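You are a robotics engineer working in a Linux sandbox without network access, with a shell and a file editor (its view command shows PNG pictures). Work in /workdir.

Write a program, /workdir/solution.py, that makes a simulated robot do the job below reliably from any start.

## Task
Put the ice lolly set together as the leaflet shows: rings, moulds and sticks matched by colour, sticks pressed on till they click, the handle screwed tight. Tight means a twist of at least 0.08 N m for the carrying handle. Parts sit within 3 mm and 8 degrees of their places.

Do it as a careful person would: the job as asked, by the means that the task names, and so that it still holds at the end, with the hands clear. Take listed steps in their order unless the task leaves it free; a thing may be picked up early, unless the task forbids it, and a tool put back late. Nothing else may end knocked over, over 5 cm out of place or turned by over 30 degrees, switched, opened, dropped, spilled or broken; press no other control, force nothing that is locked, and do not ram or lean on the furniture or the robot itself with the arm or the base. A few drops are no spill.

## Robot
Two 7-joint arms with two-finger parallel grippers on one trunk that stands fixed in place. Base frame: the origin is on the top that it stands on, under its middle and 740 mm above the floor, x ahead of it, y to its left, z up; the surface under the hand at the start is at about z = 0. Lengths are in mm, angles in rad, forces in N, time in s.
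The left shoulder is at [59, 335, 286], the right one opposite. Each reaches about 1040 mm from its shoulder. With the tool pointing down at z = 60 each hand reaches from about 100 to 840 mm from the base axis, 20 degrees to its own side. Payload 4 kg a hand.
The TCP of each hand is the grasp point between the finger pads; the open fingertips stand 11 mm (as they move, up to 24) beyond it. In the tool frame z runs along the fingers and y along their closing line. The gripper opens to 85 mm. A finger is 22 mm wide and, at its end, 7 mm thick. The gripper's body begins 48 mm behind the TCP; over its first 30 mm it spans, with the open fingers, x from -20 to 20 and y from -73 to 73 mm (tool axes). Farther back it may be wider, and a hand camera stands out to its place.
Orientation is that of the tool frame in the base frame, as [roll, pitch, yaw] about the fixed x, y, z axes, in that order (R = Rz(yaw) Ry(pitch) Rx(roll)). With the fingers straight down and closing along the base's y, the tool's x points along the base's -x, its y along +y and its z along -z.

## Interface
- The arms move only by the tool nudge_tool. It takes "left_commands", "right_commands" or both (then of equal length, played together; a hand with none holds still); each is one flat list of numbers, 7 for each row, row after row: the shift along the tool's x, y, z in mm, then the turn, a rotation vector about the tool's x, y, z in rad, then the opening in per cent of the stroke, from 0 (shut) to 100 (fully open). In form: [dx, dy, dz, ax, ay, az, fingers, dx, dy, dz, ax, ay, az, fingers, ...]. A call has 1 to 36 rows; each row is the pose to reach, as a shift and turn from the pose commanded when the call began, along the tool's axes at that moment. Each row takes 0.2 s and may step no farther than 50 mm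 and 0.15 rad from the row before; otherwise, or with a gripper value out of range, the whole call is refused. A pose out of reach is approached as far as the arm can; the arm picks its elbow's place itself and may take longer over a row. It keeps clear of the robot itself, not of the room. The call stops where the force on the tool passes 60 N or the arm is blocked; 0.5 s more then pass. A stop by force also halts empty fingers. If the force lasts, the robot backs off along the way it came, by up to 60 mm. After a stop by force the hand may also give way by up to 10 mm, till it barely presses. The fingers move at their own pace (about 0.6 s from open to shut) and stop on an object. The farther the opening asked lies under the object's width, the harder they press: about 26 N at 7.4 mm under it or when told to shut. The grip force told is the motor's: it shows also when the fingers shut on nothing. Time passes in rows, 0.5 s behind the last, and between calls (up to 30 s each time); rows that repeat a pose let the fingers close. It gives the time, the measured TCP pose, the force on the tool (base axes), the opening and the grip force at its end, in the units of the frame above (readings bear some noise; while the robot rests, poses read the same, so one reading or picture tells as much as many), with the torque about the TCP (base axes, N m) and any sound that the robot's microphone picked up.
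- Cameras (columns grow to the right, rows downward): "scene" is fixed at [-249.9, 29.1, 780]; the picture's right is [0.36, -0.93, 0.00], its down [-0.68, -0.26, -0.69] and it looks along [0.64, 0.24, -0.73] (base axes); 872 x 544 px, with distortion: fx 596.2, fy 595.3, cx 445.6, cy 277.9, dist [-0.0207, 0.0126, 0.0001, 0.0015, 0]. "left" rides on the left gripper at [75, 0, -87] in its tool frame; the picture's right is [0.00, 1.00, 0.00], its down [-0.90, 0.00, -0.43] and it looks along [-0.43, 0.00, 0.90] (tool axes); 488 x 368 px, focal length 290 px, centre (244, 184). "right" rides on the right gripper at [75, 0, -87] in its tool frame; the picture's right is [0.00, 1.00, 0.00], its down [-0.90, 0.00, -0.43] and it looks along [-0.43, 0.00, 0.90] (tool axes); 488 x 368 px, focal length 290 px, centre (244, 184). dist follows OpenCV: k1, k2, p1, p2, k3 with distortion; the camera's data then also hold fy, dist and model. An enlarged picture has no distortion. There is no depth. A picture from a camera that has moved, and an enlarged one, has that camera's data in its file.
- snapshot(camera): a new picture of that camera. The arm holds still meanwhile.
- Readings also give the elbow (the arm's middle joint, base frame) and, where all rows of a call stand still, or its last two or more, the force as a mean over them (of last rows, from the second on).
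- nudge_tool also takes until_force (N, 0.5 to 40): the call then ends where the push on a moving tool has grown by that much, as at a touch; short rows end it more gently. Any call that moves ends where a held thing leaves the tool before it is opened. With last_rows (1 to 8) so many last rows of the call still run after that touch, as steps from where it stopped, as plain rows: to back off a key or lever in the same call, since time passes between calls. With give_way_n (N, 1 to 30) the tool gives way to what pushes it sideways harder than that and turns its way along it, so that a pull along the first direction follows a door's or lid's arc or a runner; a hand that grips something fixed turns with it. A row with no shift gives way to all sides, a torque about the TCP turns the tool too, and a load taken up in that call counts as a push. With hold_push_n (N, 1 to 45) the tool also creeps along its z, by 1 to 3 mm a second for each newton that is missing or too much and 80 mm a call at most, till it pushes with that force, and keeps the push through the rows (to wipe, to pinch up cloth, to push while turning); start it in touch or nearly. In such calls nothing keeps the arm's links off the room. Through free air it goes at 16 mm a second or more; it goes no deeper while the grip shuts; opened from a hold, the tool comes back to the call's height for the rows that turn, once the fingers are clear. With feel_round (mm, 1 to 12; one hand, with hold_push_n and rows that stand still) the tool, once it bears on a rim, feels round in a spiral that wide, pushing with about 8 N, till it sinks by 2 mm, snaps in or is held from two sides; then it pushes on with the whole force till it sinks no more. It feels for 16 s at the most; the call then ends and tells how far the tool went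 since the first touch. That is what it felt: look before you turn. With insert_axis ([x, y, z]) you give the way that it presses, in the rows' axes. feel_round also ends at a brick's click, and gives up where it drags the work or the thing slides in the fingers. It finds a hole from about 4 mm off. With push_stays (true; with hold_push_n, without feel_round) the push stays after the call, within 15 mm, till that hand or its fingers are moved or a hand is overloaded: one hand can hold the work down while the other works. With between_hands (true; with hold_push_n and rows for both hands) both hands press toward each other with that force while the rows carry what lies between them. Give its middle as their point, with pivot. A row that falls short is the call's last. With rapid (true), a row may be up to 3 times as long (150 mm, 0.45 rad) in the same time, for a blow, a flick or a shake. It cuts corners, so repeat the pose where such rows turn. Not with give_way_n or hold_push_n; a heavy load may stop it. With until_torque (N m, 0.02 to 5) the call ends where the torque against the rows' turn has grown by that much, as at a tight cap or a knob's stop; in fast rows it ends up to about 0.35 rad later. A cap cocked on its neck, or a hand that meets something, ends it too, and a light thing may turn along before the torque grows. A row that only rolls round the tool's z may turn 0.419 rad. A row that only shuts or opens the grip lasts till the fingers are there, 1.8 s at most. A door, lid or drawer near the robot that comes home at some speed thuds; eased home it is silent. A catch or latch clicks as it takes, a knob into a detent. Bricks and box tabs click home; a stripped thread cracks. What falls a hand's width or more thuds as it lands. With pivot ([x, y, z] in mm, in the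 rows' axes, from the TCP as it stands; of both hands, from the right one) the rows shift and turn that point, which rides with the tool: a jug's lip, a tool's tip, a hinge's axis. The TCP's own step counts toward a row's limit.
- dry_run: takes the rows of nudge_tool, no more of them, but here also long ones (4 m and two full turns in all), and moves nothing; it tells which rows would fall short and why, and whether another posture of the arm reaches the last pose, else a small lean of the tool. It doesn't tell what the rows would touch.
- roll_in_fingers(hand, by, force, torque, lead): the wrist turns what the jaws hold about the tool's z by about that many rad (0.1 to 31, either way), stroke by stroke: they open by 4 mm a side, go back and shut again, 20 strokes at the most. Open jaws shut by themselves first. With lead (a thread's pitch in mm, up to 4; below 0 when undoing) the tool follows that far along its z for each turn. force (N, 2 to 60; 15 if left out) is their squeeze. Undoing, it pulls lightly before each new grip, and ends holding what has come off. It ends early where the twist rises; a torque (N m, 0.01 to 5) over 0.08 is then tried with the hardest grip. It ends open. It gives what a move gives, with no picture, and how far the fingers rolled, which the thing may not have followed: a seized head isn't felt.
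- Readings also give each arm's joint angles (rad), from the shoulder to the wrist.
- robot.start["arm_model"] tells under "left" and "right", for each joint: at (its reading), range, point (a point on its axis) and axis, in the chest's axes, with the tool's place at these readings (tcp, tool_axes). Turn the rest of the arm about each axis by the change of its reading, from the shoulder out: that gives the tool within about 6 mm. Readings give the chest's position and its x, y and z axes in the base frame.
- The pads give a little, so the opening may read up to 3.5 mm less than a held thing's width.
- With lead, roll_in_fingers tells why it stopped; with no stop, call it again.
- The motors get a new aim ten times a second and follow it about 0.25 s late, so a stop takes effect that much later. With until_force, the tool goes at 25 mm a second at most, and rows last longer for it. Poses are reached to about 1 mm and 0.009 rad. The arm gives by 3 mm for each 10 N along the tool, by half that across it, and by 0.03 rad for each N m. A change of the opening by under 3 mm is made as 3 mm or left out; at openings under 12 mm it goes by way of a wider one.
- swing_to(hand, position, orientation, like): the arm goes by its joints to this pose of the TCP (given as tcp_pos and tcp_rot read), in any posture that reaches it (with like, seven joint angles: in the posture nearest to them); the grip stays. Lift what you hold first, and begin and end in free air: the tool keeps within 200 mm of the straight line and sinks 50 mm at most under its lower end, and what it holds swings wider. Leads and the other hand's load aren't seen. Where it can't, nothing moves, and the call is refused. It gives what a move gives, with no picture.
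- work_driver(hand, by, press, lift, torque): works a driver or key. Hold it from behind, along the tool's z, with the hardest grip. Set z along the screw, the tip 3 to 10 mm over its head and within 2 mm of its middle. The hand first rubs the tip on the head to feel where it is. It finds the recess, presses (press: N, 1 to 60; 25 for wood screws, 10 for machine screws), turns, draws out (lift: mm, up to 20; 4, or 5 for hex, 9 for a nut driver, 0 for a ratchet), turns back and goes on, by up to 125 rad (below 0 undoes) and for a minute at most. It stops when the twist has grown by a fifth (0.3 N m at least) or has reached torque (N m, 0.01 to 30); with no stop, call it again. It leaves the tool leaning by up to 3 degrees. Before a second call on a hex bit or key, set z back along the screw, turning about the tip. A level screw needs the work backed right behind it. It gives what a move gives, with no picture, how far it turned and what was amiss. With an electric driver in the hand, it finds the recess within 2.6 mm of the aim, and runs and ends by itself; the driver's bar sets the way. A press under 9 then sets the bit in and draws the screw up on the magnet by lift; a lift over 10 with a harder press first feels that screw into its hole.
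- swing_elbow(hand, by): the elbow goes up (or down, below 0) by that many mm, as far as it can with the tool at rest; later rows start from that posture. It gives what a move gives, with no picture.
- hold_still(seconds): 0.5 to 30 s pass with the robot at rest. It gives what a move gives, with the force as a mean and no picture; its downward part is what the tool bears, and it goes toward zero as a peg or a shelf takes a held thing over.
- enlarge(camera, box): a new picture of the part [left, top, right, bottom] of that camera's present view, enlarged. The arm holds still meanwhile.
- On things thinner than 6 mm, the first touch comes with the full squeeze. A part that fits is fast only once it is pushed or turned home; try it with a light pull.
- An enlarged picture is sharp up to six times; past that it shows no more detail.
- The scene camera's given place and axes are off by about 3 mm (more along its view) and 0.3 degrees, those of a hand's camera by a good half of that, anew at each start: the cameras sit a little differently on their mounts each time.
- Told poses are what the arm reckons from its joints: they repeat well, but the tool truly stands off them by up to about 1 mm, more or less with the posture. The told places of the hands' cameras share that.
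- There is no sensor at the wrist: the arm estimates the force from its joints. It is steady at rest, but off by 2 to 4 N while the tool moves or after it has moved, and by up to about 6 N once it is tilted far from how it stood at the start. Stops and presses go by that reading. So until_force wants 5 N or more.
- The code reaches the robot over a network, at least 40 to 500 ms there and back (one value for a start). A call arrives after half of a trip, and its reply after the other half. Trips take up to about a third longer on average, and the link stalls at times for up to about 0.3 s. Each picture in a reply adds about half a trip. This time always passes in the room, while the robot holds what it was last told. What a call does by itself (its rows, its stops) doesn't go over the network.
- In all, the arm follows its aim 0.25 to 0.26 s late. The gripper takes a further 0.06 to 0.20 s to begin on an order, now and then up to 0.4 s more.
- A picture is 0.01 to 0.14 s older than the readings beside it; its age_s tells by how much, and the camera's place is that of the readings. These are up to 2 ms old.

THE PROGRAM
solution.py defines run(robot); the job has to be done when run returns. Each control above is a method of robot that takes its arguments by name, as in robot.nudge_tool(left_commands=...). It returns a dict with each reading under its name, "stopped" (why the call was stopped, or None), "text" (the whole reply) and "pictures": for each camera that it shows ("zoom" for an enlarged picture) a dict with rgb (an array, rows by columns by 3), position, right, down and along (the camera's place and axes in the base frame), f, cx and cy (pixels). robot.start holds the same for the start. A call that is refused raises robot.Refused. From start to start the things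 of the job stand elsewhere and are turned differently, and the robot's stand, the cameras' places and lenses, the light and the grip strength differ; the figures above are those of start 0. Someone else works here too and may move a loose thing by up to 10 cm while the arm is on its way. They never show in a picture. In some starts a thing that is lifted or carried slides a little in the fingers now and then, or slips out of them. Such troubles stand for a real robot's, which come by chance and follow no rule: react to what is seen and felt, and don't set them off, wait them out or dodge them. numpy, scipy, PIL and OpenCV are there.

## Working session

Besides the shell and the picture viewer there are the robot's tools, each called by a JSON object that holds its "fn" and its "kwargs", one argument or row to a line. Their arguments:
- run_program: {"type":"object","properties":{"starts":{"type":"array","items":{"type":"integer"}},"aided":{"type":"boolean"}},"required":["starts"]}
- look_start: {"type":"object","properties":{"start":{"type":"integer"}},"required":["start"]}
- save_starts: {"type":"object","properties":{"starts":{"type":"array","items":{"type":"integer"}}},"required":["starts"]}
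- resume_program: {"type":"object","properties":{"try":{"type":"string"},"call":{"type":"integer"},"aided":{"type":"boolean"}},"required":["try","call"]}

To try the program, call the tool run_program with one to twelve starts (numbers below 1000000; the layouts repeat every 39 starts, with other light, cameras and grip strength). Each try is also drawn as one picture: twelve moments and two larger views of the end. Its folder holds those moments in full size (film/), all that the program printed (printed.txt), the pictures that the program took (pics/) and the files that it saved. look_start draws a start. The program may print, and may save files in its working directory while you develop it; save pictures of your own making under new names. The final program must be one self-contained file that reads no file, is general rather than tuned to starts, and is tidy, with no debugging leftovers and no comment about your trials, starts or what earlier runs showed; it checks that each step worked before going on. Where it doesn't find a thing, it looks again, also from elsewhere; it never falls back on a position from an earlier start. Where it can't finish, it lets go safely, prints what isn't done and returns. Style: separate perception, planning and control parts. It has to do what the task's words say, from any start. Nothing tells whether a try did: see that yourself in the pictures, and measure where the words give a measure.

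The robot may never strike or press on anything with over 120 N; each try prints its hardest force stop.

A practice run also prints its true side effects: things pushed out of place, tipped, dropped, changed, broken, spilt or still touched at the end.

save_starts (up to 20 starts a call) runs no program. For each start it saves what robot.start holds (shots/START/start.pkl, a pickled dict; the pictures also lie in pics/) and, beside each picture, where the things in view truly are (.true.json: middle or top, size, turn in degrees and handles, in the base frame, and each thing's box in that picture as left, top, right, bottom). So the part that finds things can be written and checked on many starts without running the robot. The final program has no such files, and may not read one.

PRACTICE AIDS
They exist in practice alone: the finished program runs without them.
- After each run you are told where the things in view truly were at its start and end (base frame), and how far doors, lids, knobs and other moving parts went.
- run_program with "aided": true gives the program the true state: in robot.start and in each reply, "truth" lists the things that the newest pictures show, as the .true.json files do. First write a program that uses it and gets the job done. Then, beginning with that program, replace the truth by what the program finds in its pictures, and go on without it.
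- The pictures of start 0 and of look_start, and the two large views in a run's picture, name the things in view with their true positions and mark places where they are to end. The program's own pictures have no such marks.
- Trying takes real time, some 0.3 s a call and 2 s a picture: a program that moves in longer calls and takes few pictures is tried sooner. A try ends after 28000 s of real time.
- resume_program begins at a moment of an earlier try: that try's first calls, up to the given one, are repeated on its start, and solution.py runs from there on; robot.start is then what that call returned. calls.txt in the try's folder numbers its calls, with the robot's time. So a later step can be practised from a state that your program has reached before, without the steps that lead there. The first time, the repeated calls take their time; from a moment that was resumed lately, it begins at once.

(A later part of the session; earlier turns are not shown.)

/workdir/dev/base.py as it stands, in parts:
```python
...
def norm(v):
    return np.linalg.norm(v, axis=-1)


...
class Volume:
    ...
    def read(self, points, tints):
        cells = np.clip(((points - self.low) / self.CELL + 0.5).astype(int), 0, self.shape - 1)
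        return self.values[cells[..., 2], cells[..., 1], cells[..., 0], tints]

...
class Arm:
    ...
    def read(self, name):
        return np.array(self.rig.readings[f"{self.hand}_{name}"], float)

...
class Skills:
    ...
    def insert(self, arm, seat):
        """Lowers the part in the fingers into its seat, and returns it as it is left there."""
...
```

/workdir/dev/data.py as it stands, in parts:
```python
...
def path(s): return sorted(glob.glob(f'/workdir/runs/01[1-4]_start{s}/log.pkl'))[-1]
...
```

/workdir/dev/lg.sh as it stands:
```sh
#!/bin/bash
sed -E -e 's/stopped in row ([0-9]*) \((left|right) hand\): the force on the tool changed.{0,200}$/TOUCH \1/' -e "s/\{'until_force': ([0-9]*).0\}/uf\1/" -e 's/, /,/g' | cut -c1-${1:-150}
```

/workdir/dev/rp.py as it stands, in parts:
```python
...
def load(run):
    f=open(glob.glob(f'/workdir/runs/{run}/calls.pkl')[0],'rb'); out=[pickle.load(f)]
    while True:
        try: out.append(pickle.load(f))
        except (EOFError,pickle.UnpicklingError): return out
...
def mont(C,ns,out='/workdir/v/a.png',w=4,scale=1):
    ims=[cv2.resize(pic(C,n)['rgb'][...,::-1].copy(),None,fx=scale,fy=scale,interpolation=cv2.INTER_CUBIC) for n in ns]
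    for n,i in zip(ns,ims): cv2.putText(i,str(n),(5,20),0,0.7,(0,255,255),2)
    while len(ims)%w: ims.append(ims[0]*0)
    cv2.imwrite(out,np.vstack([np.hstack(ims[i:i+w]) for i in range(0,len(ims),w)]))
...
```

```bash
cd /workdir; export OMP_NUM_THREADS=1 OPENBLAS_NUM_THREADS=1; cat > /tmp/m2.py <<'EOF'
import sys; sys.path.insert(0,'/workdir/dev')
import rp,numpy as np
from scipy.spatial.transform import Rotation as R
C=rp.load(sys.argv[1]); ns=[int(x) for x in sys.argv[2:]]
ns=[next(k for k in range(n,n+9) if C[k][0]=='snapshot') for n in ns]
rp.mont(C,ns,w=3)
for n in ns:
    h=C[n][1]['camera']; last=next(C[k][2] for k in range(n-1,0,-1) if C[k][0] in('nudge_tool','swing_to') and not isinstance(C[k][2],str))
    p=np.array(last[h+'_tcp_pos']); rot=R.from_euler('xyz',last[h+'_tcp_rot']).as_matrix()
    print(n,p,'tooltilt',np.degrees(np.arccos(-rot[2,2])).round(1),[(t['name'][-6:],((np.array(t['centre'])-p)@rot).round(1).tolist(),t.get('tilt')) for t in C[n][2].get('truth') or [] if np.linalg.norm(np.array(t['centre'])-p)<75])
EOF
python3 /tmp/m2.py 026_start75 366 372 377 543 549 554; for r in runs/02[1-6]*; do python3 - $r <<'EOF'
import sys,re
L=open(sys.argv[1]+'/log.txt').read().split('\n')
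p=[l for l in L if "'until_force': 32" in l]
n28=sum("'until_force': 28" in l for l in L); snaps=sum('snap' in l for l in L)
print(sys.argv[1][5:],'snaps',snaps,'28N',n28,'press',len(p),'press+snap',sum('snap' in l for l in p),end=' | ')
EOF
done
```

```text
366 [167.1  66.7 139.8] tooltilt 0.3 []
372 [167.3  66.9 206.6] tooltilt 0.3 [(' stick', [1.8, 0.3, 34.6], 0)]
377 [422.3 207.3 136. ] tooltilt 6.3 [(' stick', [2.1, 0.1, 34.4], 6)]
543 [  48.9 -109.9   55.4] tooltilt 53.1 []
549 [  16.4 -125.1  133.3] tooltilt 54.0 [(' stick', [-42.8, -2.0, 30.4], 21)]
554 [421.9 208.8 235.7] tooltilt 30.2 [(' stick', [-40.2, -0.7, 31.1], 102)]
021_start11 snaps 6 28N 0 press 0 press+snap 0 | 021_start30 snaps 6 28N 0 press 0 press+snap 0 | 021_start5 snaps 6 28N 0 press 0 press+snap 0 | 021_start9 snaps 6 28N 0 press 0 press+snap 0 | 022_start39 snaps 6 28N 0 press 0 press+snap 0 | 022_start43 snaps 6 28N 0 press 0 press+snap 0 | 022_start45 snaps 6 28N 0 press 0 press+snap 0 | 022_start51 snaps 6 28N 0 press 0 press+snap 0 | 022_start55 snaps 6 28N 0 press 0 press+snap 0 | 022_start61 snaps 7 28N 0 press 0 press+snap 0 | 022_start74 snaps 6 28N 0 press 0 press+snap 0 | 022_start75 snaps 7 28N 0 press 1 press+snap 1 | 023_start41 snaps 6 28N 0 press 0 press+snap 0 | 023_start45 snaps 6 28N 0 press 0 press+snap 0 | 023_start48 snaps 0 28N 0 press 0 press+snap 0 | 023_start52 snaps 6 28N 0 press 0 press+snap 0 | 023_start58 snaps 5 28N 0 press 0 press+snap 0 | 023_start61 snaps 6 28N 0 press 0 press+snap 0 | 023_start67 snaps 6 28N 0 press 0 press+snap 0 | 023_start75 snaps 5 28N 0 press 0 press+snap 0 | 025_start58 snaps 1 28N 0 press 5 press+snap 0 | 026_start115 snaps 6 28N 0 press 0 press+snap 0 | 026_start48 snaps 6 28N 0 press 0 press+snap 0 | 026_start75 snaps 6 28N 19 press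 0 press+snap 0 | 026_start79 snaps 6 28N 0 press 0 press+snap 0 | 026_start81 snaps 6 28N 0 press 0 press+snap 0 | 026_start85 snaps 6 28N 0 press 0 press+snap 0 | 026_start86 snaps 6 28N 0 press 0 press+snap 0 | 026_start88 snaps 6 28N 0 press 0 press+snap 0 | Traceback (most recent call last):
  File "<stdin>", line 2, in <module>
FileNotFoundError: [Errno 2] No such file or directory: 'runs/024_start58/log.txt'
```

View /workdir/v/a.png

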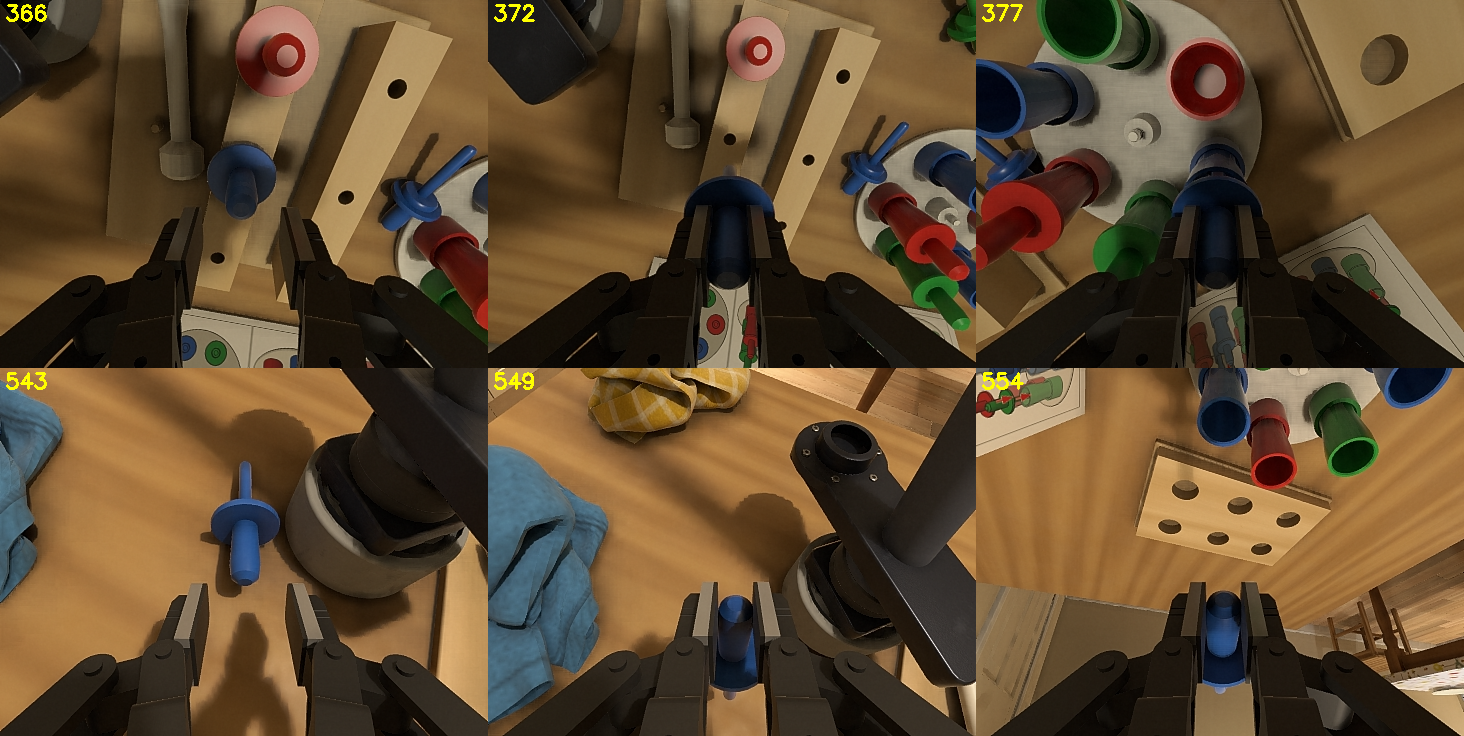

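```bash
cd /workdir; export OMP_NUM_THREADS=1 OPENBLAS_NUM_THREADS=1; cat dev/dump.py; cp dev/base.py dev/base026.py; cat runs/02[1-6]*/log.txt | grep -E "^  held" | awk '{s=$4; b=int(s*10); n[b]++} END{for(i=0;i<=10;i++) printf "%d:%d ",i,n[i]; print ""}'; for r in runs/02[1-6]*; do [ -f $r/log.txt ] && awk -v r=$r '/^PLAN/{p=$4" "$5; for(i=1;i<=NF;i++) if($i~/^slant/) p=p" "$i; sl=0} /slid in/{sl=1} /^  held/{ if($4<0.45) c[p" slid"sl]++ } END{for(k in c) printf "%s %s x%d; ", substr(r,6),k,c[k]}' $r/log.txt; done
```

```text
# replays a run with its own program and dumps the inputs of the close-up fits
import sys,os,pickle,tempfile,numpy as np
sys.path.insert(0,'/workdir/dev'); import rp
run=sys.argv[1]; C=rp.load(run)
src=open(f'/workdir/runs/{run}/solution.py').read().split('# ---- development hooks')[0]
import types; M=types.ModuleType('M'); sys.modules['M']=M; exec(compile(src,'s','exec'),M.__dict__)
import cv2; cv2.setNumThreads(1)
R=rp.Replay(C); out=[]
def th(t): return (t.kind,t.colour,t.pose.pos,t.pose.rot)
def scene(): 
    s=J.scene; return dict(fixtures=[th(f) for f in s.fixtures.values()],parts=[th(p) for p in s.parts])
look=M.Skills.look
def look2(s,arm):
    v=look(s,arm); v.rec=dict(run=run,n=R.n,hand=arm.hand,tool=(arm.pose.pos,arm.pose.rot),width=arm.width,wood=v.eye.wood,mount=(v.eye.mount.pos,v.eye.mount.rot),pic=C[R.n][2]['pictures'][arm.hand],truth=C[R.n][2].get('truth'),held=arm.held and th(arm.held)); return v
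M.Skills.look=look2
ch=M.check_held
def ch2(h,v,tool,ar):
    e=dict(what='held',thing=th(h),views=[v.rec],scene=scene(),caller=sys._getframe(2).f_code.co_name); r=ch(h,v,tool,ar); e['result']=r and th(r); out.append(e); return r
M.check_held=ch2
cp=M.Scene.check_part
def cp2(s,p,vs):
    e=dict(what='part',thing=th(p),views=[v.rec for v in vs],scene=scene(),caller=sys._getframe(1).f_code.co_name); r=cp(s,p,vs); e['result']=r and th(r); out.append(e); return r
M.Scene.check_part=cp2
cs=M.Scene.check_stand
def cs2(s,vs):
    e=dict(what='stand',thing=th(s.stand),views=[v.rec for v in vs],scene=scene(),caller=sys._getframe(1).f_code.co_name); r=cs(s,vs); e['result']=r and th(s.stand); out.append(e); return r
M.Scene.check_stand=cs2
M.print=lambda *a,**k:None
J=M.Job(R)
try: J.work()
except (rp.Done,AssertionError) as e: print(run,'ended',R.n,len(C),repr(e))
pickle.dump(out,open(f'/workdir/sets/{run}.pkl','wb')); print(run,len(out))
0:22 1:3 2:4 3:6 4:23 5:64 6:151 7:291 8:784 9:214 10:0 
022_start39 green stick slant75 slid0 x1; 022_start55 red stick slant75 slid0 x1; 022_start55 blue stick slant-120 slid0 x2; 022_start61 handle [801. slant-60 slid1 x7; 022_start75 blue stick slant75 slid0 x1; 023_start41 red stick slant75 slid0 x1; 023_start41 green stick slant75 slid0 x1; 023_start45 blue stick slant0 slid0 x1; 023_start58 blue stick slant0 slid0 x1; 023_start58 green stick slant75 slid1 x2; 023_start67 green stick slant75 slid0 x1; 026_start75 blue stick slant-30 slid0 x19; 
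```

```bash
cd /workdir; export OMP_NUM_THREADS=1 OPENBLAS_NUM_THREADS=1; (timeout 560 python3 dev/dump.py 026_start75 > /tmp/d1.txt 2>&1 &) ; awk '/^PLAN.*handle/{n++} n>=1' runs/026_start48/log.txt | grep -v " swing \|shows" | dev/lg.sh 150 | head -90
```

```text
PLAN 869s (4s) handle [145.  32.  18.] tilt83 left slant-60 w31 open43 -> ('handle',0) cost 3.5+1.3
   #410 884s nudge l [205.3,493.1,437.5] F [0.8,-0.9,0.9] Mz -0.11 w 42.8
  part handle (0.0s) sup 0.82 moved [-2.  -0.9 -0.1] err [-2.  -1.3 -0.1]
   #415 894s nudge l [222.5,13.2,79.2] F [1.0,-1.9,-0.8] Mz -0.33 w 42.8 uf12
  part handle (0.1s) sup 0.92 moved [0.3 0.2 0.3] err [-1.7 -1.1  0.2]
   #418 897s nudge l [204.7,26.6,42.3] F [-0.3,-2.0,-0.3] Mz -0.38 w 42.8 uf12
   #419 898s nudge l [204.5,26.4,42.5] F [-0.2,-1.9,0.0] Mz -0.39 w 31.6
   #420 901s nudge l [220.3,25.5,95.3] F [1.3,-2.9,-0.6] Mz -0.52 w 31.6 uf
   #421 902s nudge l [235.9,26.6,147.7] F [0.9,0.7,-1.0] Mz -0.07 w 31.6
  held (0.7s) sup 0.92 foot [103.1   0.7  81.3] moved [0.2 1.  0.6] axis [-0.864 -0.014 -0.504] err [-1.7 -0.9 -1. ]
 onward (0s) handle [145.  32.  18.] tilt83 left slant60 w31 open43 -> ('handle',0) cost 0.0+1.6
  held (0.6s) sup 0.88 foot [102.4   0.6  81.3] moved [-0.7 -0.1  0. ] axis [-0.863 -0.013 -0.505] err [ 0.7 -1.9  0.3]
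  stand True [348.3 300.7  -1.5] 63.2 sup 0.91 err [ 0.3 -0.3 -1.5]
   #427 918s nudge l [351.6,319.2,190.1] F [0.9,0.2,1.3] Mz -0.3 w 31.6 uf12
  held (0.0s) sup 0.92 foot [102.4   1.   81.8] moved [-0.   0.4  0.5] axis [-0.864 -0.014 -0.504] err [ 0.6 -1.5 -0.6]
  stand True [348.3 300.7  -1.5] 63.2 sup 0.91 err [ 0.3 -0.3 -1.5]
   #429 919s nudge l [358.3,318.8,189.8] F [-2.7,-2.9,-0.9] Mz 0.12 w 31.6
   #430 922s nudge l [358.1,318.8,173.3] F [1.8,-2.1,1.3] Mz -0.46 w 31.6 {'until_force': 7} TOUCH 14
   #431 923s nudge l [358.1,318.9,178.0] F [0.2,-3.8,-2.1] Mz -0.32 w 31.6
   #432 924s nudge l [352.1,319.6,178.3] F [2.6,-3.1,-0.5] Mz -0.57 w 31.6
   #433 926s nudge l [352.2,319.6,173.5] F [1.8,-0.7,2.1] Mz -0.49 w 31.6 {'until_force': 7} TOUCH 7
   #434 928s nudge l [351.3,320.2,268.4] F [0.8,-2.1,1.0] Mz -0.49 w 31.6
  held (0.8s) sup 0.89 foot [102.3   1.   81.7] moved [-0.1  0.  -0.1] axis [-0.865 -0.014 -0.502] err [ 0.9 -2.5 -0.2]
  stand True [348.3 300.7  -1.5] 63.2 sup 0.91 err [ 0.3 -0.3 -1.5]
   #436 932s nudge l [351.8,319.1,189.6] F [-0.7,-3.8,3.6] Mz -0.25 w 31.6 uf12
  held (0.0s) sup 0.92 foot [102.1   1.1  81.8] moved [-0.3  0.1  0.2] axis [-0.865 -0.014 -0.501] err [ 0.5 -2.6  0.4]
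  stand True [348.3 300.7  -1.5] 63.2 sup 0.91 err [ 0.3 -0.3 -1.5]
   #438 933s nudge l [357.4,319.6,189.6] F [-0.3,-1.6,0.1] Mz -0.25 w 31.6
   #439 936s nudge l [357.7,319.8,173.4] F [0.3,-3.9,3.4] Mz -0.33 w 31.6 {'until_force': 7} TOUCH 14
   #440 937s nudge l [357.5,319.5,179.2] F [-0.3,-2.7,0.4] Mz -0.29 w 31.6
   #441 938s nudge l [351.3,320.4,178.9] F [1.8,-3.5,0.3] Mz -0.59 w 31.6
   #442 940s nudge l [351.7,320.6,173.3] F [1.4,-2.1,3.5] Mz -0.5 w 31.6 {'until_force': 7} TOUCH 7
   #443 941s nudge l [351.7,320.6,178.9] F [-0.7,-2.7,1.2] Mz -0.24 w 31.6
   #444 942s nudge l [352.7,320.7,178.9] F [-1.0,-2.7,0.2] Mz -0.23 w 31.6
   #445 944s nudge l [353.2,321.2,173.3] F [-0.1,-3.0,2.9] Mz -0.11 w 31.6 {'until_force': 7} TOUCH 8
   #446 945s nudge l [352.8,320.8,179.0] F [-0.6,-2.8,0.4] Mz -0.18 w 31.6
   #447 946s nudge l [351.5,321.8,179.1] F [0.5,-3.8,0.9] Mz -0.31 w 31.6
   #448 948s nudge l [351.9,322.0,173.6] F [0.5,-2.5,2.3] Mz -0.38 w 31.6 {'until_force': 7} TOUCH 7
   #449 949s nudge l [351.8,322.0,178.9] F [1.9,-1.5,0.9] Mz -0.59 w 31.6
   #450 949s nudge l [350.8,321.9,178.7] F [1.4,-2.4,2.9] Mz -0.55 w 31.6
   #451 952s nudge l [351.2,322.2,173.2] F [0.0,-1.8,1.5] Mz -0.35 w 31.6 {'until_force': 7} TOUCH 8
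   #452 952s nudge l [351.0,322.1,179.1] F [0.5,-4.4,1.9] Mz -0.49 w 31.6
   #453 953s nudge l [350.4,321.0,179.1] F [0.2,-4.4,0.8] Mz -0.41 w 31.6
   #454 955s nudge l [350.6,321.1,173.3] F [0.3,-2.7,1.4] Mz -0.31 w 31.6 {'until_force': 7} TOUCH 7
   #455 956s nudge l [350.2,321.0,179.1] F [0.8,-2.4,0.4] Mz -0.54 w 31.6
   #456 957s nudge l [350.7,320.0,178.6] F [1.0,-2.6,-0.4] Mz -0.54 w 31.6
   #457 959s nudge l [351.0,319.6,173.3] F [1.2,-3.5,2.9] Mz -0.48 w 31.6 {'until_force': 7} TOUCH 6
   #458 960s nudge l [350.7,319.5,179.1] F [1.5,-2.5,-1.9] Mz -0.56 w 31.6
   #459 960s nudge l [351.9,319.9,178.9] F [-0.1,-2.7,-0.6] Mz -0.27 w 31.6
   #460 962s nudge l [352.3,319.8,173.3] F [1.7,-3.2,1.5] Mz -0.47 w 31.6 {'until_force': 7} TOUCH 7
   #461 964s nudge l [351.9,319.0,268.9] F [0.9,-3.1,0.0] Mz -0.38 w 31.6
  held (0.6s) sup 0.9 foot [101.8   1.   81.8] moved [-0.2 -0.1 -0. ] axis [-0.866 -0.014 -0.5  ] err [ 0.6 -3.5  0.7]
  stand True [348.3 300.7  -1.5] 63.2 sup 0.91 err [ 0.3 -0.3 -1.5]
   #463 968s nudge l [352.0,320.6,189.3] F [0.1,-4.9,1.6] Mz -0.42 w 31.6 uf12
  held (0.0s) sup 0.92 foot [102.    1.2  81.9] moved [0.2 0.3 0.1] axis [-0.868 -0.015 -0.497] err [ 0.8 -3.3 -0. ]
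  stand True [348.3 300.7  -1.5] 63.2 sup 0.91 err [ 0.3 -0.3 -1.5]
   #465 970s nudge l [357.4,321.2,189.4] F [-1.7,-3.7,0.9] Mz -0.27 w 31.6
   #466 973s nudge l [357.4,320.2,173.4] F [-1.2,-1.1,2.9] Mz 0.09 w 31.6 {'until_force': 7} TOUCH 13
   #467 974s nudge l [357.4,320.2,178.0] F [0.2,-3.3,-1.6] Mz -0.25 w 31.6
   #468 975s nudge l [354.7,321.2,178.0] F [1.0,-1.3,0.7] Mz -0.51 w 31.6
   #469 976s nudge l [354.2,321.3,173.3] F [0.5,-2.2,1.3] Mz -0.28 w 31.6 {'until_force': 7} TOUCH 7
   #470 978s nudge l [354.2,321.2,178.0] F [1.4,-1.0,-0.6] Mz -0.53 w 31.6
   #471 978s nudge l [353.7,323.3,178.1] F [1.2,-1.6,1.0] Mz -0.46 w 31.6
   #472 980s nudge l [353.8,323.1,173.3] F [-1.8,-1.7,2.5] Mz -0.1 w 31.6 {'until_force': 7} TOUCH 6
   #473 981s nudge l [353.8,323.2,178.2] F [2.4,-2.5,-1.0] Mz -0.77 w 31.6
   #474 982s nudge l [352.4,324.0,178.3] F [1.8,-3.1,-0.7] Mz -0.71 w 31.6
   #475 984s nudge l [351.9,323.6,173.4] F [0.8,-1.9,2.7] Mz -0.43 w 31.6 {'until_force': 7} TOUCH 6
   #476 984s nudge l [351.9,323.7,178.0] F [-0.3,-2.5,-0.2] Mz -0.31 w 31.6
   #477 985s nudge l [351.0,323.6,177.8] F [1.2,-3.0,0.3] Mz -0.48 w 31.6
   #478 987s nudge l [350.4,323.5,173.4] F [0.0,-2.1,2.5] Mz -0.21 w 31.6 {'until_force': 7} TOUCH 6
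   #479 988s nudge l [350.5,323.7,178.1] F [-0.2,-2.8,-0.3] Mz -0.2 w 31.6
   #480 989s nudge l [349.0,322.5,178.0] F [0.8,-3.0,-0.2] Mz -0.29 w 31.6
   #481 991s nudge l [349.0,322.7,173.4] F [-0.3,-1.9,1.8] Mz -0.2 w 31.6 {'until_force': 7} TOUCH 6
   #482 992s nudge l [349.0,322.9,178.3] F [-0.5,-1.6,-2.2] Mz -0.31 w 31.6
   #483 992s nudge l [348.2,321.2,178.4] F [0.8,-1.5,-0.7] Mz -0.36 w 31.6
   #484 994s nudge l [348.4,321.2,173.3] F [0.7,-1.7,3.2] Mz -0.46 w 31.6 {'until_force': 7} TOUCH 6
   #485 995s nudge l [348.2,321.2,178.5] F [-0.7,-2.0,-0.7] Mz -0.36 w 31.6
   #486 996s nudge l [348.5,318.9,178.2] F [0.7,-2.0,-0.6] Mz -0.42 w 31.6
   #487 998s nudge l [348.7,319.0,173.3] F [1.4,-2.4,1.8] Mz -0.51 w 31.6 {'until_force': 7} TOUCH 7
   #488 998s nudge l [348.7,319.2,177.8] F [0.8,-2.0,-1.8] Mz -0.4 w 31.6
   #489 999s nudge l [350.4,318.0,178.1] F [-0.9,-1.2,0.7] Mz -0.21 w 31.6
   #490 1001s nudge l [350.6,318.3,173.3] F [0.2,-1.1,3.4] Mz -0.24 w 31.6 {'until_force': 7} TOUCH 6
   #491 1002s nudge l [350.5,317.8,178.5] F [0.8,-1.2,1.6] Mz -0.41 w 31.6
   #492 1003s nudge l [352.0,318.3,178.4] F [1.5,-2.2,0.2] Mz -0.53 w 31.6
   #493 1004s nudge l [351.9,318.5,173.3] F [0.1,-5.7,3.3] Mz -0.36 w 31.6 {'until_force': 7} TOUCH 6
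   #494 1005s nudge l [352.3,317.4,178.4] F [1.4,-2.2,-0.3] Mz -0.46 w 31.6
   #495 1006s nudge l [353.0,318.8,178.3] F [0.7,-2.2,-2.3] Mz -0.29 w 31.6
   #496 1008s nudge l [353.8,319.2,173.4] F [0.7,-2.4,3.4] Mz -0.34 w 31.6 {'until_force': 7} TOUCH 6
   #497 1009s nudge l [353.8,318.7,268.5] F [0.4,-3.4,-0.2] Mz -0.56 w 31.6
   #498 1010s nudge l [353.8,318.9,268.3] F [0.7,-3.3,-0.5] Mz -0.6 w 31.6
```

```bash
cd /workdir; export OMP_NUM_THREADS=1 OPENBLAS_NUM_THREADS=1; cat > dev/probes.py <<'EOF'
import sys,re,glob,numpy as np
sys.path.insert(0,'/workdir/dev'); import rp
from scipy.spatial.transform import Rotation as R
np.set_printoptions(suppress=True,linewidth=200,precision=1)
kind=sys.argv[1]; uf={'handle':(7,),'mould':(9,),'stick':(20,28)}[kind]
for run in sys.argv[2:]:
    try: L=open(f'/workdir/runs/{run}/log.txt').read().split('\n')
    except FileNotFoundError: continue
    C=None; cur=[]; plan=''
    def flush(ok):
        global cur,C
        if cur:
            C=C or rp.load(run); n=cur[0][0]; kw=C[n][1]; h='left' if 'left_commands' in kw else 'right'
            rot=R.from_euler('xyz',C[n][2][h+'_tcp_rot']).as_matrix(); y=rot[:,1]; x=np.cross(y,[0,0,-1.])
            P=np.array([C[n-1][2][h+'_tcp_pos'] for n,_ in cur]); E=np.array([C[n][2][h+'_tcp_pos'] for n,_ in cur]); k0=1 if kind=='handle' else 0
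            if len(P)>k0 and (kind=='handle' or len(P)>1):
                d=P[-1]-P[k0]; e=E[-1]-P[k0]
                print(run[2:],plan,'OK ' if ok else 'BAD',len(cur),f'last probe x{d@x:.1f} y{d@y:.1f} ended x{e@x:.1f} y{e@y:.1f}','errs',[f'{v@x:.1f},{v@y:.1f}' for v in (cur[0][1],cur[-1][1]) if v is not None])
        cur=[]
    he=se=None; on=False
    for l in L:
        if l.startswith('PLAN'): flush(True); on=kind in l.split('[')[0]; m=re.search(r'(left|right) slant\S+ w\d+',l); plan=m and m.group(0)
        if "doesn't go" in l or 'slipped' in l: flush(False)
        if l.startswith(('  held','  stand')) and 'err [' in l:
            v=np.array(l.split('err [')[1].split(']')[0].split(),float)
            if l.startswith('  held'): he=v
            else: se=v
        m=re.match(r"   #(\d+) .*'until_force': (\d+)}",l)
        if m and on and int(m.group(2)) in uf and not (kind=='stick' and 'hold' in l): cur.append((int(m.group(1)),None if he is None or se is None else se-he))
    flush(True)
EOF
python3 dev/probes.py handle $(cd runs; ls -d 02[1-6]*); cat /tmp/d1.txt
```

```text
1_start30 right slant-60 w31 OK  2 last probe x0.0 y0.0 ended x0.1 y0.3 errs ['-0.8,0.3', '-0.5,0.2']
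1_start5 right slant0 w31 OK  2 last probe x0.0 y0.0 ended x-0.9 y-0.6 errs ['1.1,0.2', '0.7,-0.0']
2_start39 left slant-30 w31 BAD 3 last probe x2.4 y-2.4 ended x2.5 y-2.7 errs ['13.4,-0.1', '12.8,0.1']
2_start39 left slant-30 w31 OK  2 last probe x0.0 y0.0 ended x-0.9 y0.2 errs ['0.3,0.0', '1.0,0.0']
2_start55 left slant-60 w31 OK  2 last probe x0.0 y0.0 ended x1.0 y-0.3 errs ['-4.1,0.5', '-2.9,0.1']
2_start61 left slant-60 w31 BAD 18 last probe x3.3 y-3.7 ended x4.4 y-3.3 errs ['-4.1,0.5', '-2.1,0.1']
2_start61 left slant-60 w31 OK  9 last probe x1.8 y-2.9 ended x1.2 y-2.5 errs ['-3.9,1.6', '3.4,0.4']
2_start74 left slant-30 w31 OK  2 last probe x0.0 y0.0 ended x-1.5 y0.8 errs ['2.0,-0.4', '2.5,-0.4']
2_start75 left slant-45 w31 OK  2 last probe x0.0 y0.0 ended x-0.0 y0.4 errs ['-0.7,-0.5', '-12.6,2.0']
3_start41 right slant-45 w31 OK  2 last probe x0.0 y0.0 ended x0.2 y-0.5 errs ['0.7,0.6', '0.7,0.6']
3_start45 right slant-45 w31 OK  2 last probe x0.0 y0.0 ended x-0.5 y-0.5 errs ['-0.2,-0.7', '-0.2,-0.7']
3_start52 right slant-60 w31 OK  4 last probe x5.8 y0.5 ended x6.7 y0.1 errs ['-5.6,0.6', '-0.9,0.4']
3_start58 right slant-60 w31 BAD 21 last probe x-0.5 y-2.0 ended x-0.9 y-2.0 errs ['1.6,-0.0', '2.0,0.4']
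3_start61 left slant-45 w31 OK  2 last probe x0.0 y0.0 ended x0.4 y-0.2 errs ['-0.4,0.2', '-0.4,0.2']
3_start67 left slant-30 w31 OK  2 last probe x0.0 y0.0 ended x-0.7 y0.8 errs ['1.1,-1.5', '1.1,-1.5']
5_start58 right slant-60 w31 OK  2 last probe x0.0 y0.0 ended x-0.7 y0.4 errs ['0.3,-0.9', '0.3,-0.9']
6_start115 left slant0 w31 OK  2 last probe x0.0 y0.0 ended x-0.2 y-0.4 errs ['-0.5,-0.7', '-0.5,-0.7']
6_start48 left slant-60 w31 BAD 21 last probe x-0.7 y1.0 ended x-0.2 y1.8 errs ['1.2,-0.4', '2.9,-0.9']
6_start48 left slant-45 w31 BAD 21 last probe x1.7 y-2.9 ended x2.0 y-3.2 errs ['4.5,-1.9', '5.4,-2.7']
6_start48 left slant-30 w31 OK  2 last probe x0.0 y0.0 ended x0.7 y-0.1 errs ['-0.8,0.1', '-0.8,0.1']
6_start75 right slant-45 w31 OK  4 last probe x1.2 y-0.7 ended x0.2 y-0.0 errs ['1.4,0.5', '0.7,0.5']
6_start79 right slant-60 w31 OK  4 last probe x0.7 y1.2 ended x-0.1 y1.0 errs ['-0.8,0.6', '-1.2,0.1']
6_start81 left slant-60 w31 OK  2 last probe x0.0 y0.0 ended x0.8 y-0.7 errs ['-0.1,-1.0', '-0.1,-1.0']
6_start85 right slant-60 w31 OK  2 last probe x0.0 y0.0 ended x1.0 y0.5 errs ['-0.2,0.0', '-0.2,0.0']
6_start86 right slant-60 w31 OK  2 last probe x0.0 y0.0 ended x-0.6 y-1.1 errs ['-0.3,0.7', '-0.3,0.7']
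6_start88 right slant-45 w31 OK  15 last probe x-1.4 y-0.1 ended x-1.6 y0.8 errs ['1.6,-1.3', '2.3,-1.6']
```

```bash
cd /workdir; grep -l feel_round runs/*/solution.py | tr '\n' ' '; for r in $(grep -l feel_round runs/*/solution.py | xargs -n1 dirname); do grep -h -i "feel_round\|felt" $r/log.txt $r/printed.txt 2>/dev/null | cut -c1-330 | head -6; done | head -40; awk '/^PLAN.*handle/{n++} n==2' runs/026_start48/log.txt | grep -v " swing \|shows" | grep -E "PLAN|held|stand|part|Trouble|onward" | dev/lg.sh 150 | head -40
```

```text
PLAN 1133s (0s) handle [321. 552.  14.] tilt87 left slant-45 w31 open51 -> ('handle',0) cost 1.4+0.9
  part handle (0.1s) sup 0.91 moved [-0.5  1.5  0.2] err [-0.  -1.7  0.7]
  part handle (0.1s) sup 0.93 moved [-0.5 -0.   0.2] err [-0.5 -1.7  0.9]
  held (1.2s) sup 0.93 foot [ 84.2   1.5 102.9] moved [0.  0.7 2.4] axis [-0.712 -0.016 -0.702] err [-1.3 -1.3 -2.2]
 onward (0s) handle [321. 552.  14.] tilt87 left slant45 w31 open51 -> ('handle',0) cost 0.0+0.9
  held (0.1s) sup 0.94 foot [ 84.3   2.1 102.8] moved [ 0.1  0.7 -0.1] axis [-0.714 -0.019 -0.7  ] err [-2.2  1.6 -1.5]
  stand True [348.1 298.4   0.1] 63.0 sup 0.82 err [ 0.1 -2.6  0.1]
  held (1.2s) sup 0.92 foot [ 84.2   2.2 102.7] moved [-0.   0.1 -0.1] axis [-0.715 -0.018 -0.699] err [-1.8  1.9 -1.4]
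  stand True [348.1 298.4   0.1] 63.0 sup 0.82 err [ 0.1 -2.6  0.1]
  held (0.6s) sup 0.9 foot [ 84.3   2.  102.8] moved [ 0.1 -0.2  0.1] axis [-0.715 -0.016 -0.698] err [-2.6  2.3 -1.5]
  stand True [348.1 298.4   0.1] 63.0 sup 0.82 err [ 0.1 -2.6  0.1]
  held (0.8s) sup 0.9 foot [ 84.3   1.9 102.5] moved [-0.  -0.2 -0.3] axis [-0.718 -0.015 -0.696] err [-2.   2.2 -1.4]
  stand True [348.1 298.4   0.1] 63.0 sup 0.82 err [ 0.1 -2.6  0.1]
  held (1.3s) sup 0.91 foot [ 84.4   1.6 102.3] moved [ 0.2 -0.3 -0.2] axis [-0.719 -0.013 -0.695] err [-2.6  1.9 -1.4]
  stand True [348.1 298.4   0.1] 63.0 sup 0.82 err [ 0.1 -2.6  0.1]
  held (0.1s) sup 0.92 foot [ 84.4   1.5 102.3] moved [-0.1 -0.  -0.1] axis [-0.72  -0.013 -0.694] err [-2.6  2.8 -0.7]
  stand True [348.1 298.4   0.1] 63.0 sup 0.82 err [ 0.1 -2.6  0.1]
Trouble: the handle doesn't go into its place
 onward (2s) handle [321. 552.  14.] tilt87 left slant46 w31 open51 -> [420. 660.  13.] cost 0.0+1.4
  held (0.1s) sup 0.93 foot [ 84.8   2.1 103.2] moved [0.4 0.6 1. ] axis [-0.718 -0.012 -0.696] err [ 1.  -1.  -0.7]
  part handle (0.1s) sup 0.89 moved [-2.  -3.1 -0.1] err [ 1.  -0.1  0.2]dirname: missing operand
Try 'dirname --help' for more information.
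```

```bash
cd /workdir; cat /tmp/d1.txt; cat > dev/feel_exp.py <<'EOF'
import numpy as np
from scipy.spatial.transform import Rotation as R
def run(robot):
    h='left'; r=robot.start
    def rot(r): return R.from_euler('xyz',r[h+'_tcp_rot']).as_matrix()
    def show(r,tag):
        print(tag,r['t'],r[h+'_tcp_pos'],r[h+'_contact_force'],r[h+'_grip_width'],[l for l in r['text'].split('\n') if not l.startswith(('left','right','chest','t:','truth'))])
    def move(r,d,**k):
        d=np.array(d,float)@rot(r); n=int(np.linalg.norm(d)/4)+1
        return robot.nudge_tool(**{h+'_commands':[x for i in range(1,n+1) for x in [*(d*i/n).tolist(),0,0,0,0]]},**k)
    def truth():
        s=robot.snapshot(camera='scene'); print('  ',[(t['name'],t['centre'],t.get('tilt'),t.get('yaw')) for t in s['truth'] if t['name'] in('lolly stand','carrying handle')])
    show(r,'start'); truth()
    r=move(r,(0,0,-14)); show(r,'down')
    r=robot.nudge_tool(**{h+'_commands':[0,0,0,0,0,0,0]*3},hold_push_n=8,feel_round=6,insert_axis=(np.array([0,0,-1.])@rot(r)).tolist()); show(r,'feel'); truth()
EOF
cp dev/feel_exp.py solution.py; sed -n 425,431p runs/026_start48/calls.txt
```

```text
425 913.5 s swing_to
426 913.5 s snapshot
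427 917.9 s nudge_tool
428 917.9 s snapshot
429 918.9 s nudge_tool
430 922.2 s nudge_tool
431 923.1 s nudge_tool
```

{"fn": "resume_program", "kwargs": {
  "try": "026_start48",
  "call": 428,
  "aided": true
}}

```text
start 48: the program ran to its end; ended at 927 s after 4 calls; force stops 0; side effects: lo handle is still touched; picture: runs/027_start48/film.png
truly, at the start (base frame, mm): lolly stand middle [347.0, 301.0, 22.0], turned -117.0 degrees; lolly mould middle [494.0, 395.0, 47.0], turned -135.0 degrees; lolly mould middle [458.0, 580.0, 17.0], turned 11.0 degrees; lolly mould middle [549.0, 229.0, 17.0], turned 159.0 degrees; lolly mould middle [445.0, 445.0, 47.0], turned -135.0 degrees; lolly mould middle [643.0, 329.0, 22.0], turned -180.0 degrees; lolly mould middle [545.0, 446.0, 47.0], turned -135.0 degrees; lolly stick middle [125.0, 115.0, 31.0], turned -11.0 degrees; lolly stick middle [225.0, 2.0, 31.0], turned -167.0 degrees; lolly stick middle [251.0, 152.0, 59.0], turned -135.0 degrees; lolly stick middle [462.0, -46.0, 18.0], turned -22.0 degrees; lolly stick middle [202.0, 201.0, 59.0], turned -135.0 degrees; lolly stick middle [202.0, 102.0, 59.0], turned -135.0 degrees; carrying handle middle [145.0, 32.0, 18.0], turned 157.0 degrees; mould board middle [520.0, 421.0, 12.0], turned -135.0 degrees; stick board middle [202.0, 102.0, 30.0], turned -135.0 degrees
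truly, at the end (base frame, mm): lolly stand middle [348.0, 300.0, 22.0], turned -118.0 degrees; lolly mould middle [376.0, 353.0, 49.0], turned -106.0 degrees; lolly mould middle [380.0, 249.0, 49.0], turned 71.0 degrees; lolly mould middle [289.0, 298.0, 49.0], turned 153.0 degrees; lolly mould middle [321.0, 246.0, 49.0], turned -45.0 degrees; lolly mould middle [316.0, 351.0, 49.0], turned 30.0 degrees; lolly mould middle [408.0, 302.0, 49.0], turned 180.0 degrees; lolly stick middle [376.0, 353.0, 82.0], turned 3.0 degrees; lolly stick middle [316.0, 351.0, 82.0], turned -117.0 degrees; lolly stick middle [289.0, 298.0, 82.0], turned 135.0 degrees; lolly stick middle [321.0, 246.0, 82.0], turned 93.0 degrees; lolly stick middle [380.0, 249.0, 82.0], turned -121.0 degrees; lolly stick middle [408.0, 302.0, 82.0], turned -121.0 degrees; carrying handle middle [348.0, 300.0, 101.0], turned 54.0 degrees; mould board middle [520.0, 421.0, 12.0], turned -135.0 degrees; stick board middle [201.0, 102.0, 30.0], turned -135.0 degrees
start 917.9 [351.7, 319.0, 189.9] [0.8, 0.2, 1.2] 31.6 ['taken']
   [('lolly stand', [348.0, 301.0, 22.0], 0, -117.0), ('carrying handle', [348.0, 302.0, 127.0], 1, 55.0)]
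down 919.4 [351.9, 319.1, 175.4] [-0.1, -2.1, 1.9] 31.6 []
feel 926.7 [351.8, 317.8, 163.7] [0.1, -3.4, 1.3] 31.6 ['the left tool went since the first touch: [0.2, -1.5, -9.6]', 'stopped in row 3 (left hand): it sank and bears again, or is held from two sides; the commanded pose is now the measured one']
   [('lolly stand', [348.0, 300.0, 22.0], 0, -118.0), ('carrying handle', [348.0, 300.0, 101.0], 0, 54.0)]
```

```bash
cd /workdir; sed -e 's/move(r,(0,0,-14))/move(r,(0,3.5,-13))/' -e 's/feel_round=6/feel_round=7/' dev/feel_exp.py > solution.py
```

```text
(no output)
```

{"fn": "resume_program", "kwargs": {
  "try": "026_start48",
  "call": 428,
  "aided": true
}}

```text
start 48: the program ran to its end; ended at 936 s after 4 calls; force stops 0; side effects: lo handle is still touched; picture: runs/028_start48/film.png
truly, at the start (base frame, mm): lolly stand middle [347.0, 301.0, 22.0], turned -117.0 degrees; lolly mould middle [494.0, 395.0, 47.0], turned -135.0 degrees; lolly mould middle [458.0, 580.0, 17.0], turned 11.0 degrees; lolly mould middle [549.0, 229.0, 17.0], turned 159.0 degrees; lolly mould middle [445.0, 445.0, 47.0], turned -135.0 degrees; lolly mould middle [643.0, 329.0, 22.0], turned -180.0 degrees; lolly mould middle [545.0, 446.0, 47.0], turned -135.0 degrees; lolly stick middle [125.0, 115.0, 31.0], turned -11.0 degrees; lolly stick middle [225.0, 2.0, 31.0], turned -167.0 degrees; lolly stick middle [251.0, 152.0, 59.0], turned -135.0 degrees; lolly stick middle [462.0, -46.0, 18.0], turned -22.0 degrees; lolly stick middle [202.0, 201.0, 59.0], turned -135.0 degrees; lolly stick middle [202.0, 102.0, 59.0], turned -135.0 degrees; carrying handle middle [145.0, 32.0, 18.0], turned 157.0 degrees; mould board middle [520.0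, 421.0, 12.0], turned -135.0 degrees; stick board middle [202.0, 102.0, 30.0], turned -135.0 degrees
truly, at the end (base frame, mm): lolly stand middle [348.0, 301.0, 22.0], turned -117.0 degrees; lolly mould middle [375.0, 354.0, 49.0], turned -105.0 degrees; lolly mould middle [381.0, 250.0, 49.0], turned 72.0 degrees; lolly mould middle [288.0, 298.0, 49.0], turned 153.0 degrees; lolly mould middle [321.0, 247.0, 49.0], turned -44.0 degrees; lolly mould middle [315.0, 351.0, 49.0], turned 31.0 degrees; lolly mould middle [408.0, 304.0, 49.0], turned -179.0 degrees; lolly stick middle [375.0, 354.0, 82.0], turned 3.0 degrees; lolly stick middle [315.0, 351.0, 82.0], turned -116.0 degrees; lolly stick middle [288.0, 298.0, 82.0], turned 135.0 degrees; lolly stick middle [321.0, 247.0, 82.0], turned 94.0 degrees; lolly stick middle [381.0, 250.0, 82.0], turned -120.0 degrees; lolly stick middle [408.0, 304.0, 82.0], turned -120.0 degrees; carrying handle middle [348.0, 301.0, 101.0], turned 52.0 degrees; mould board middle [520.0, 421.0, 12.0], turned -135.0 degrees; stick board middle [201.0, 102.0, 30.0], turned -135.0 degrees
start 917.9 [351.5, 318.9, 189.9] [0.8, 0.2, 1.2] 31.6 ['taken']
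   [('lolly stand', [348.0, 301.0, 22.0], 0, -117.0), ('carrying handle', [348.0, 302.0, 127.0], 1, 55.0)]
down 919.4 [351.7, 322.8, 176.4] [0.2, -1.8, 1.6] 31.6 []
feel 936.2 [351.7, 318.1, 163.7] [-0.5, -2.7, 2.2] 31.6 ['the left tool went since the first touch: [-0.1, -5.0, -9.9]', 'stopped in row 3 (left hand): it sank and bears again, or is held from two sides; the commanded pose is now the measured one']
   [('lolly stand', [348.0, 301.0, 22.0], 0, -117.0), ('carrying handle', [348.0, 301.0, 101.0], 0, 52.0)]
```

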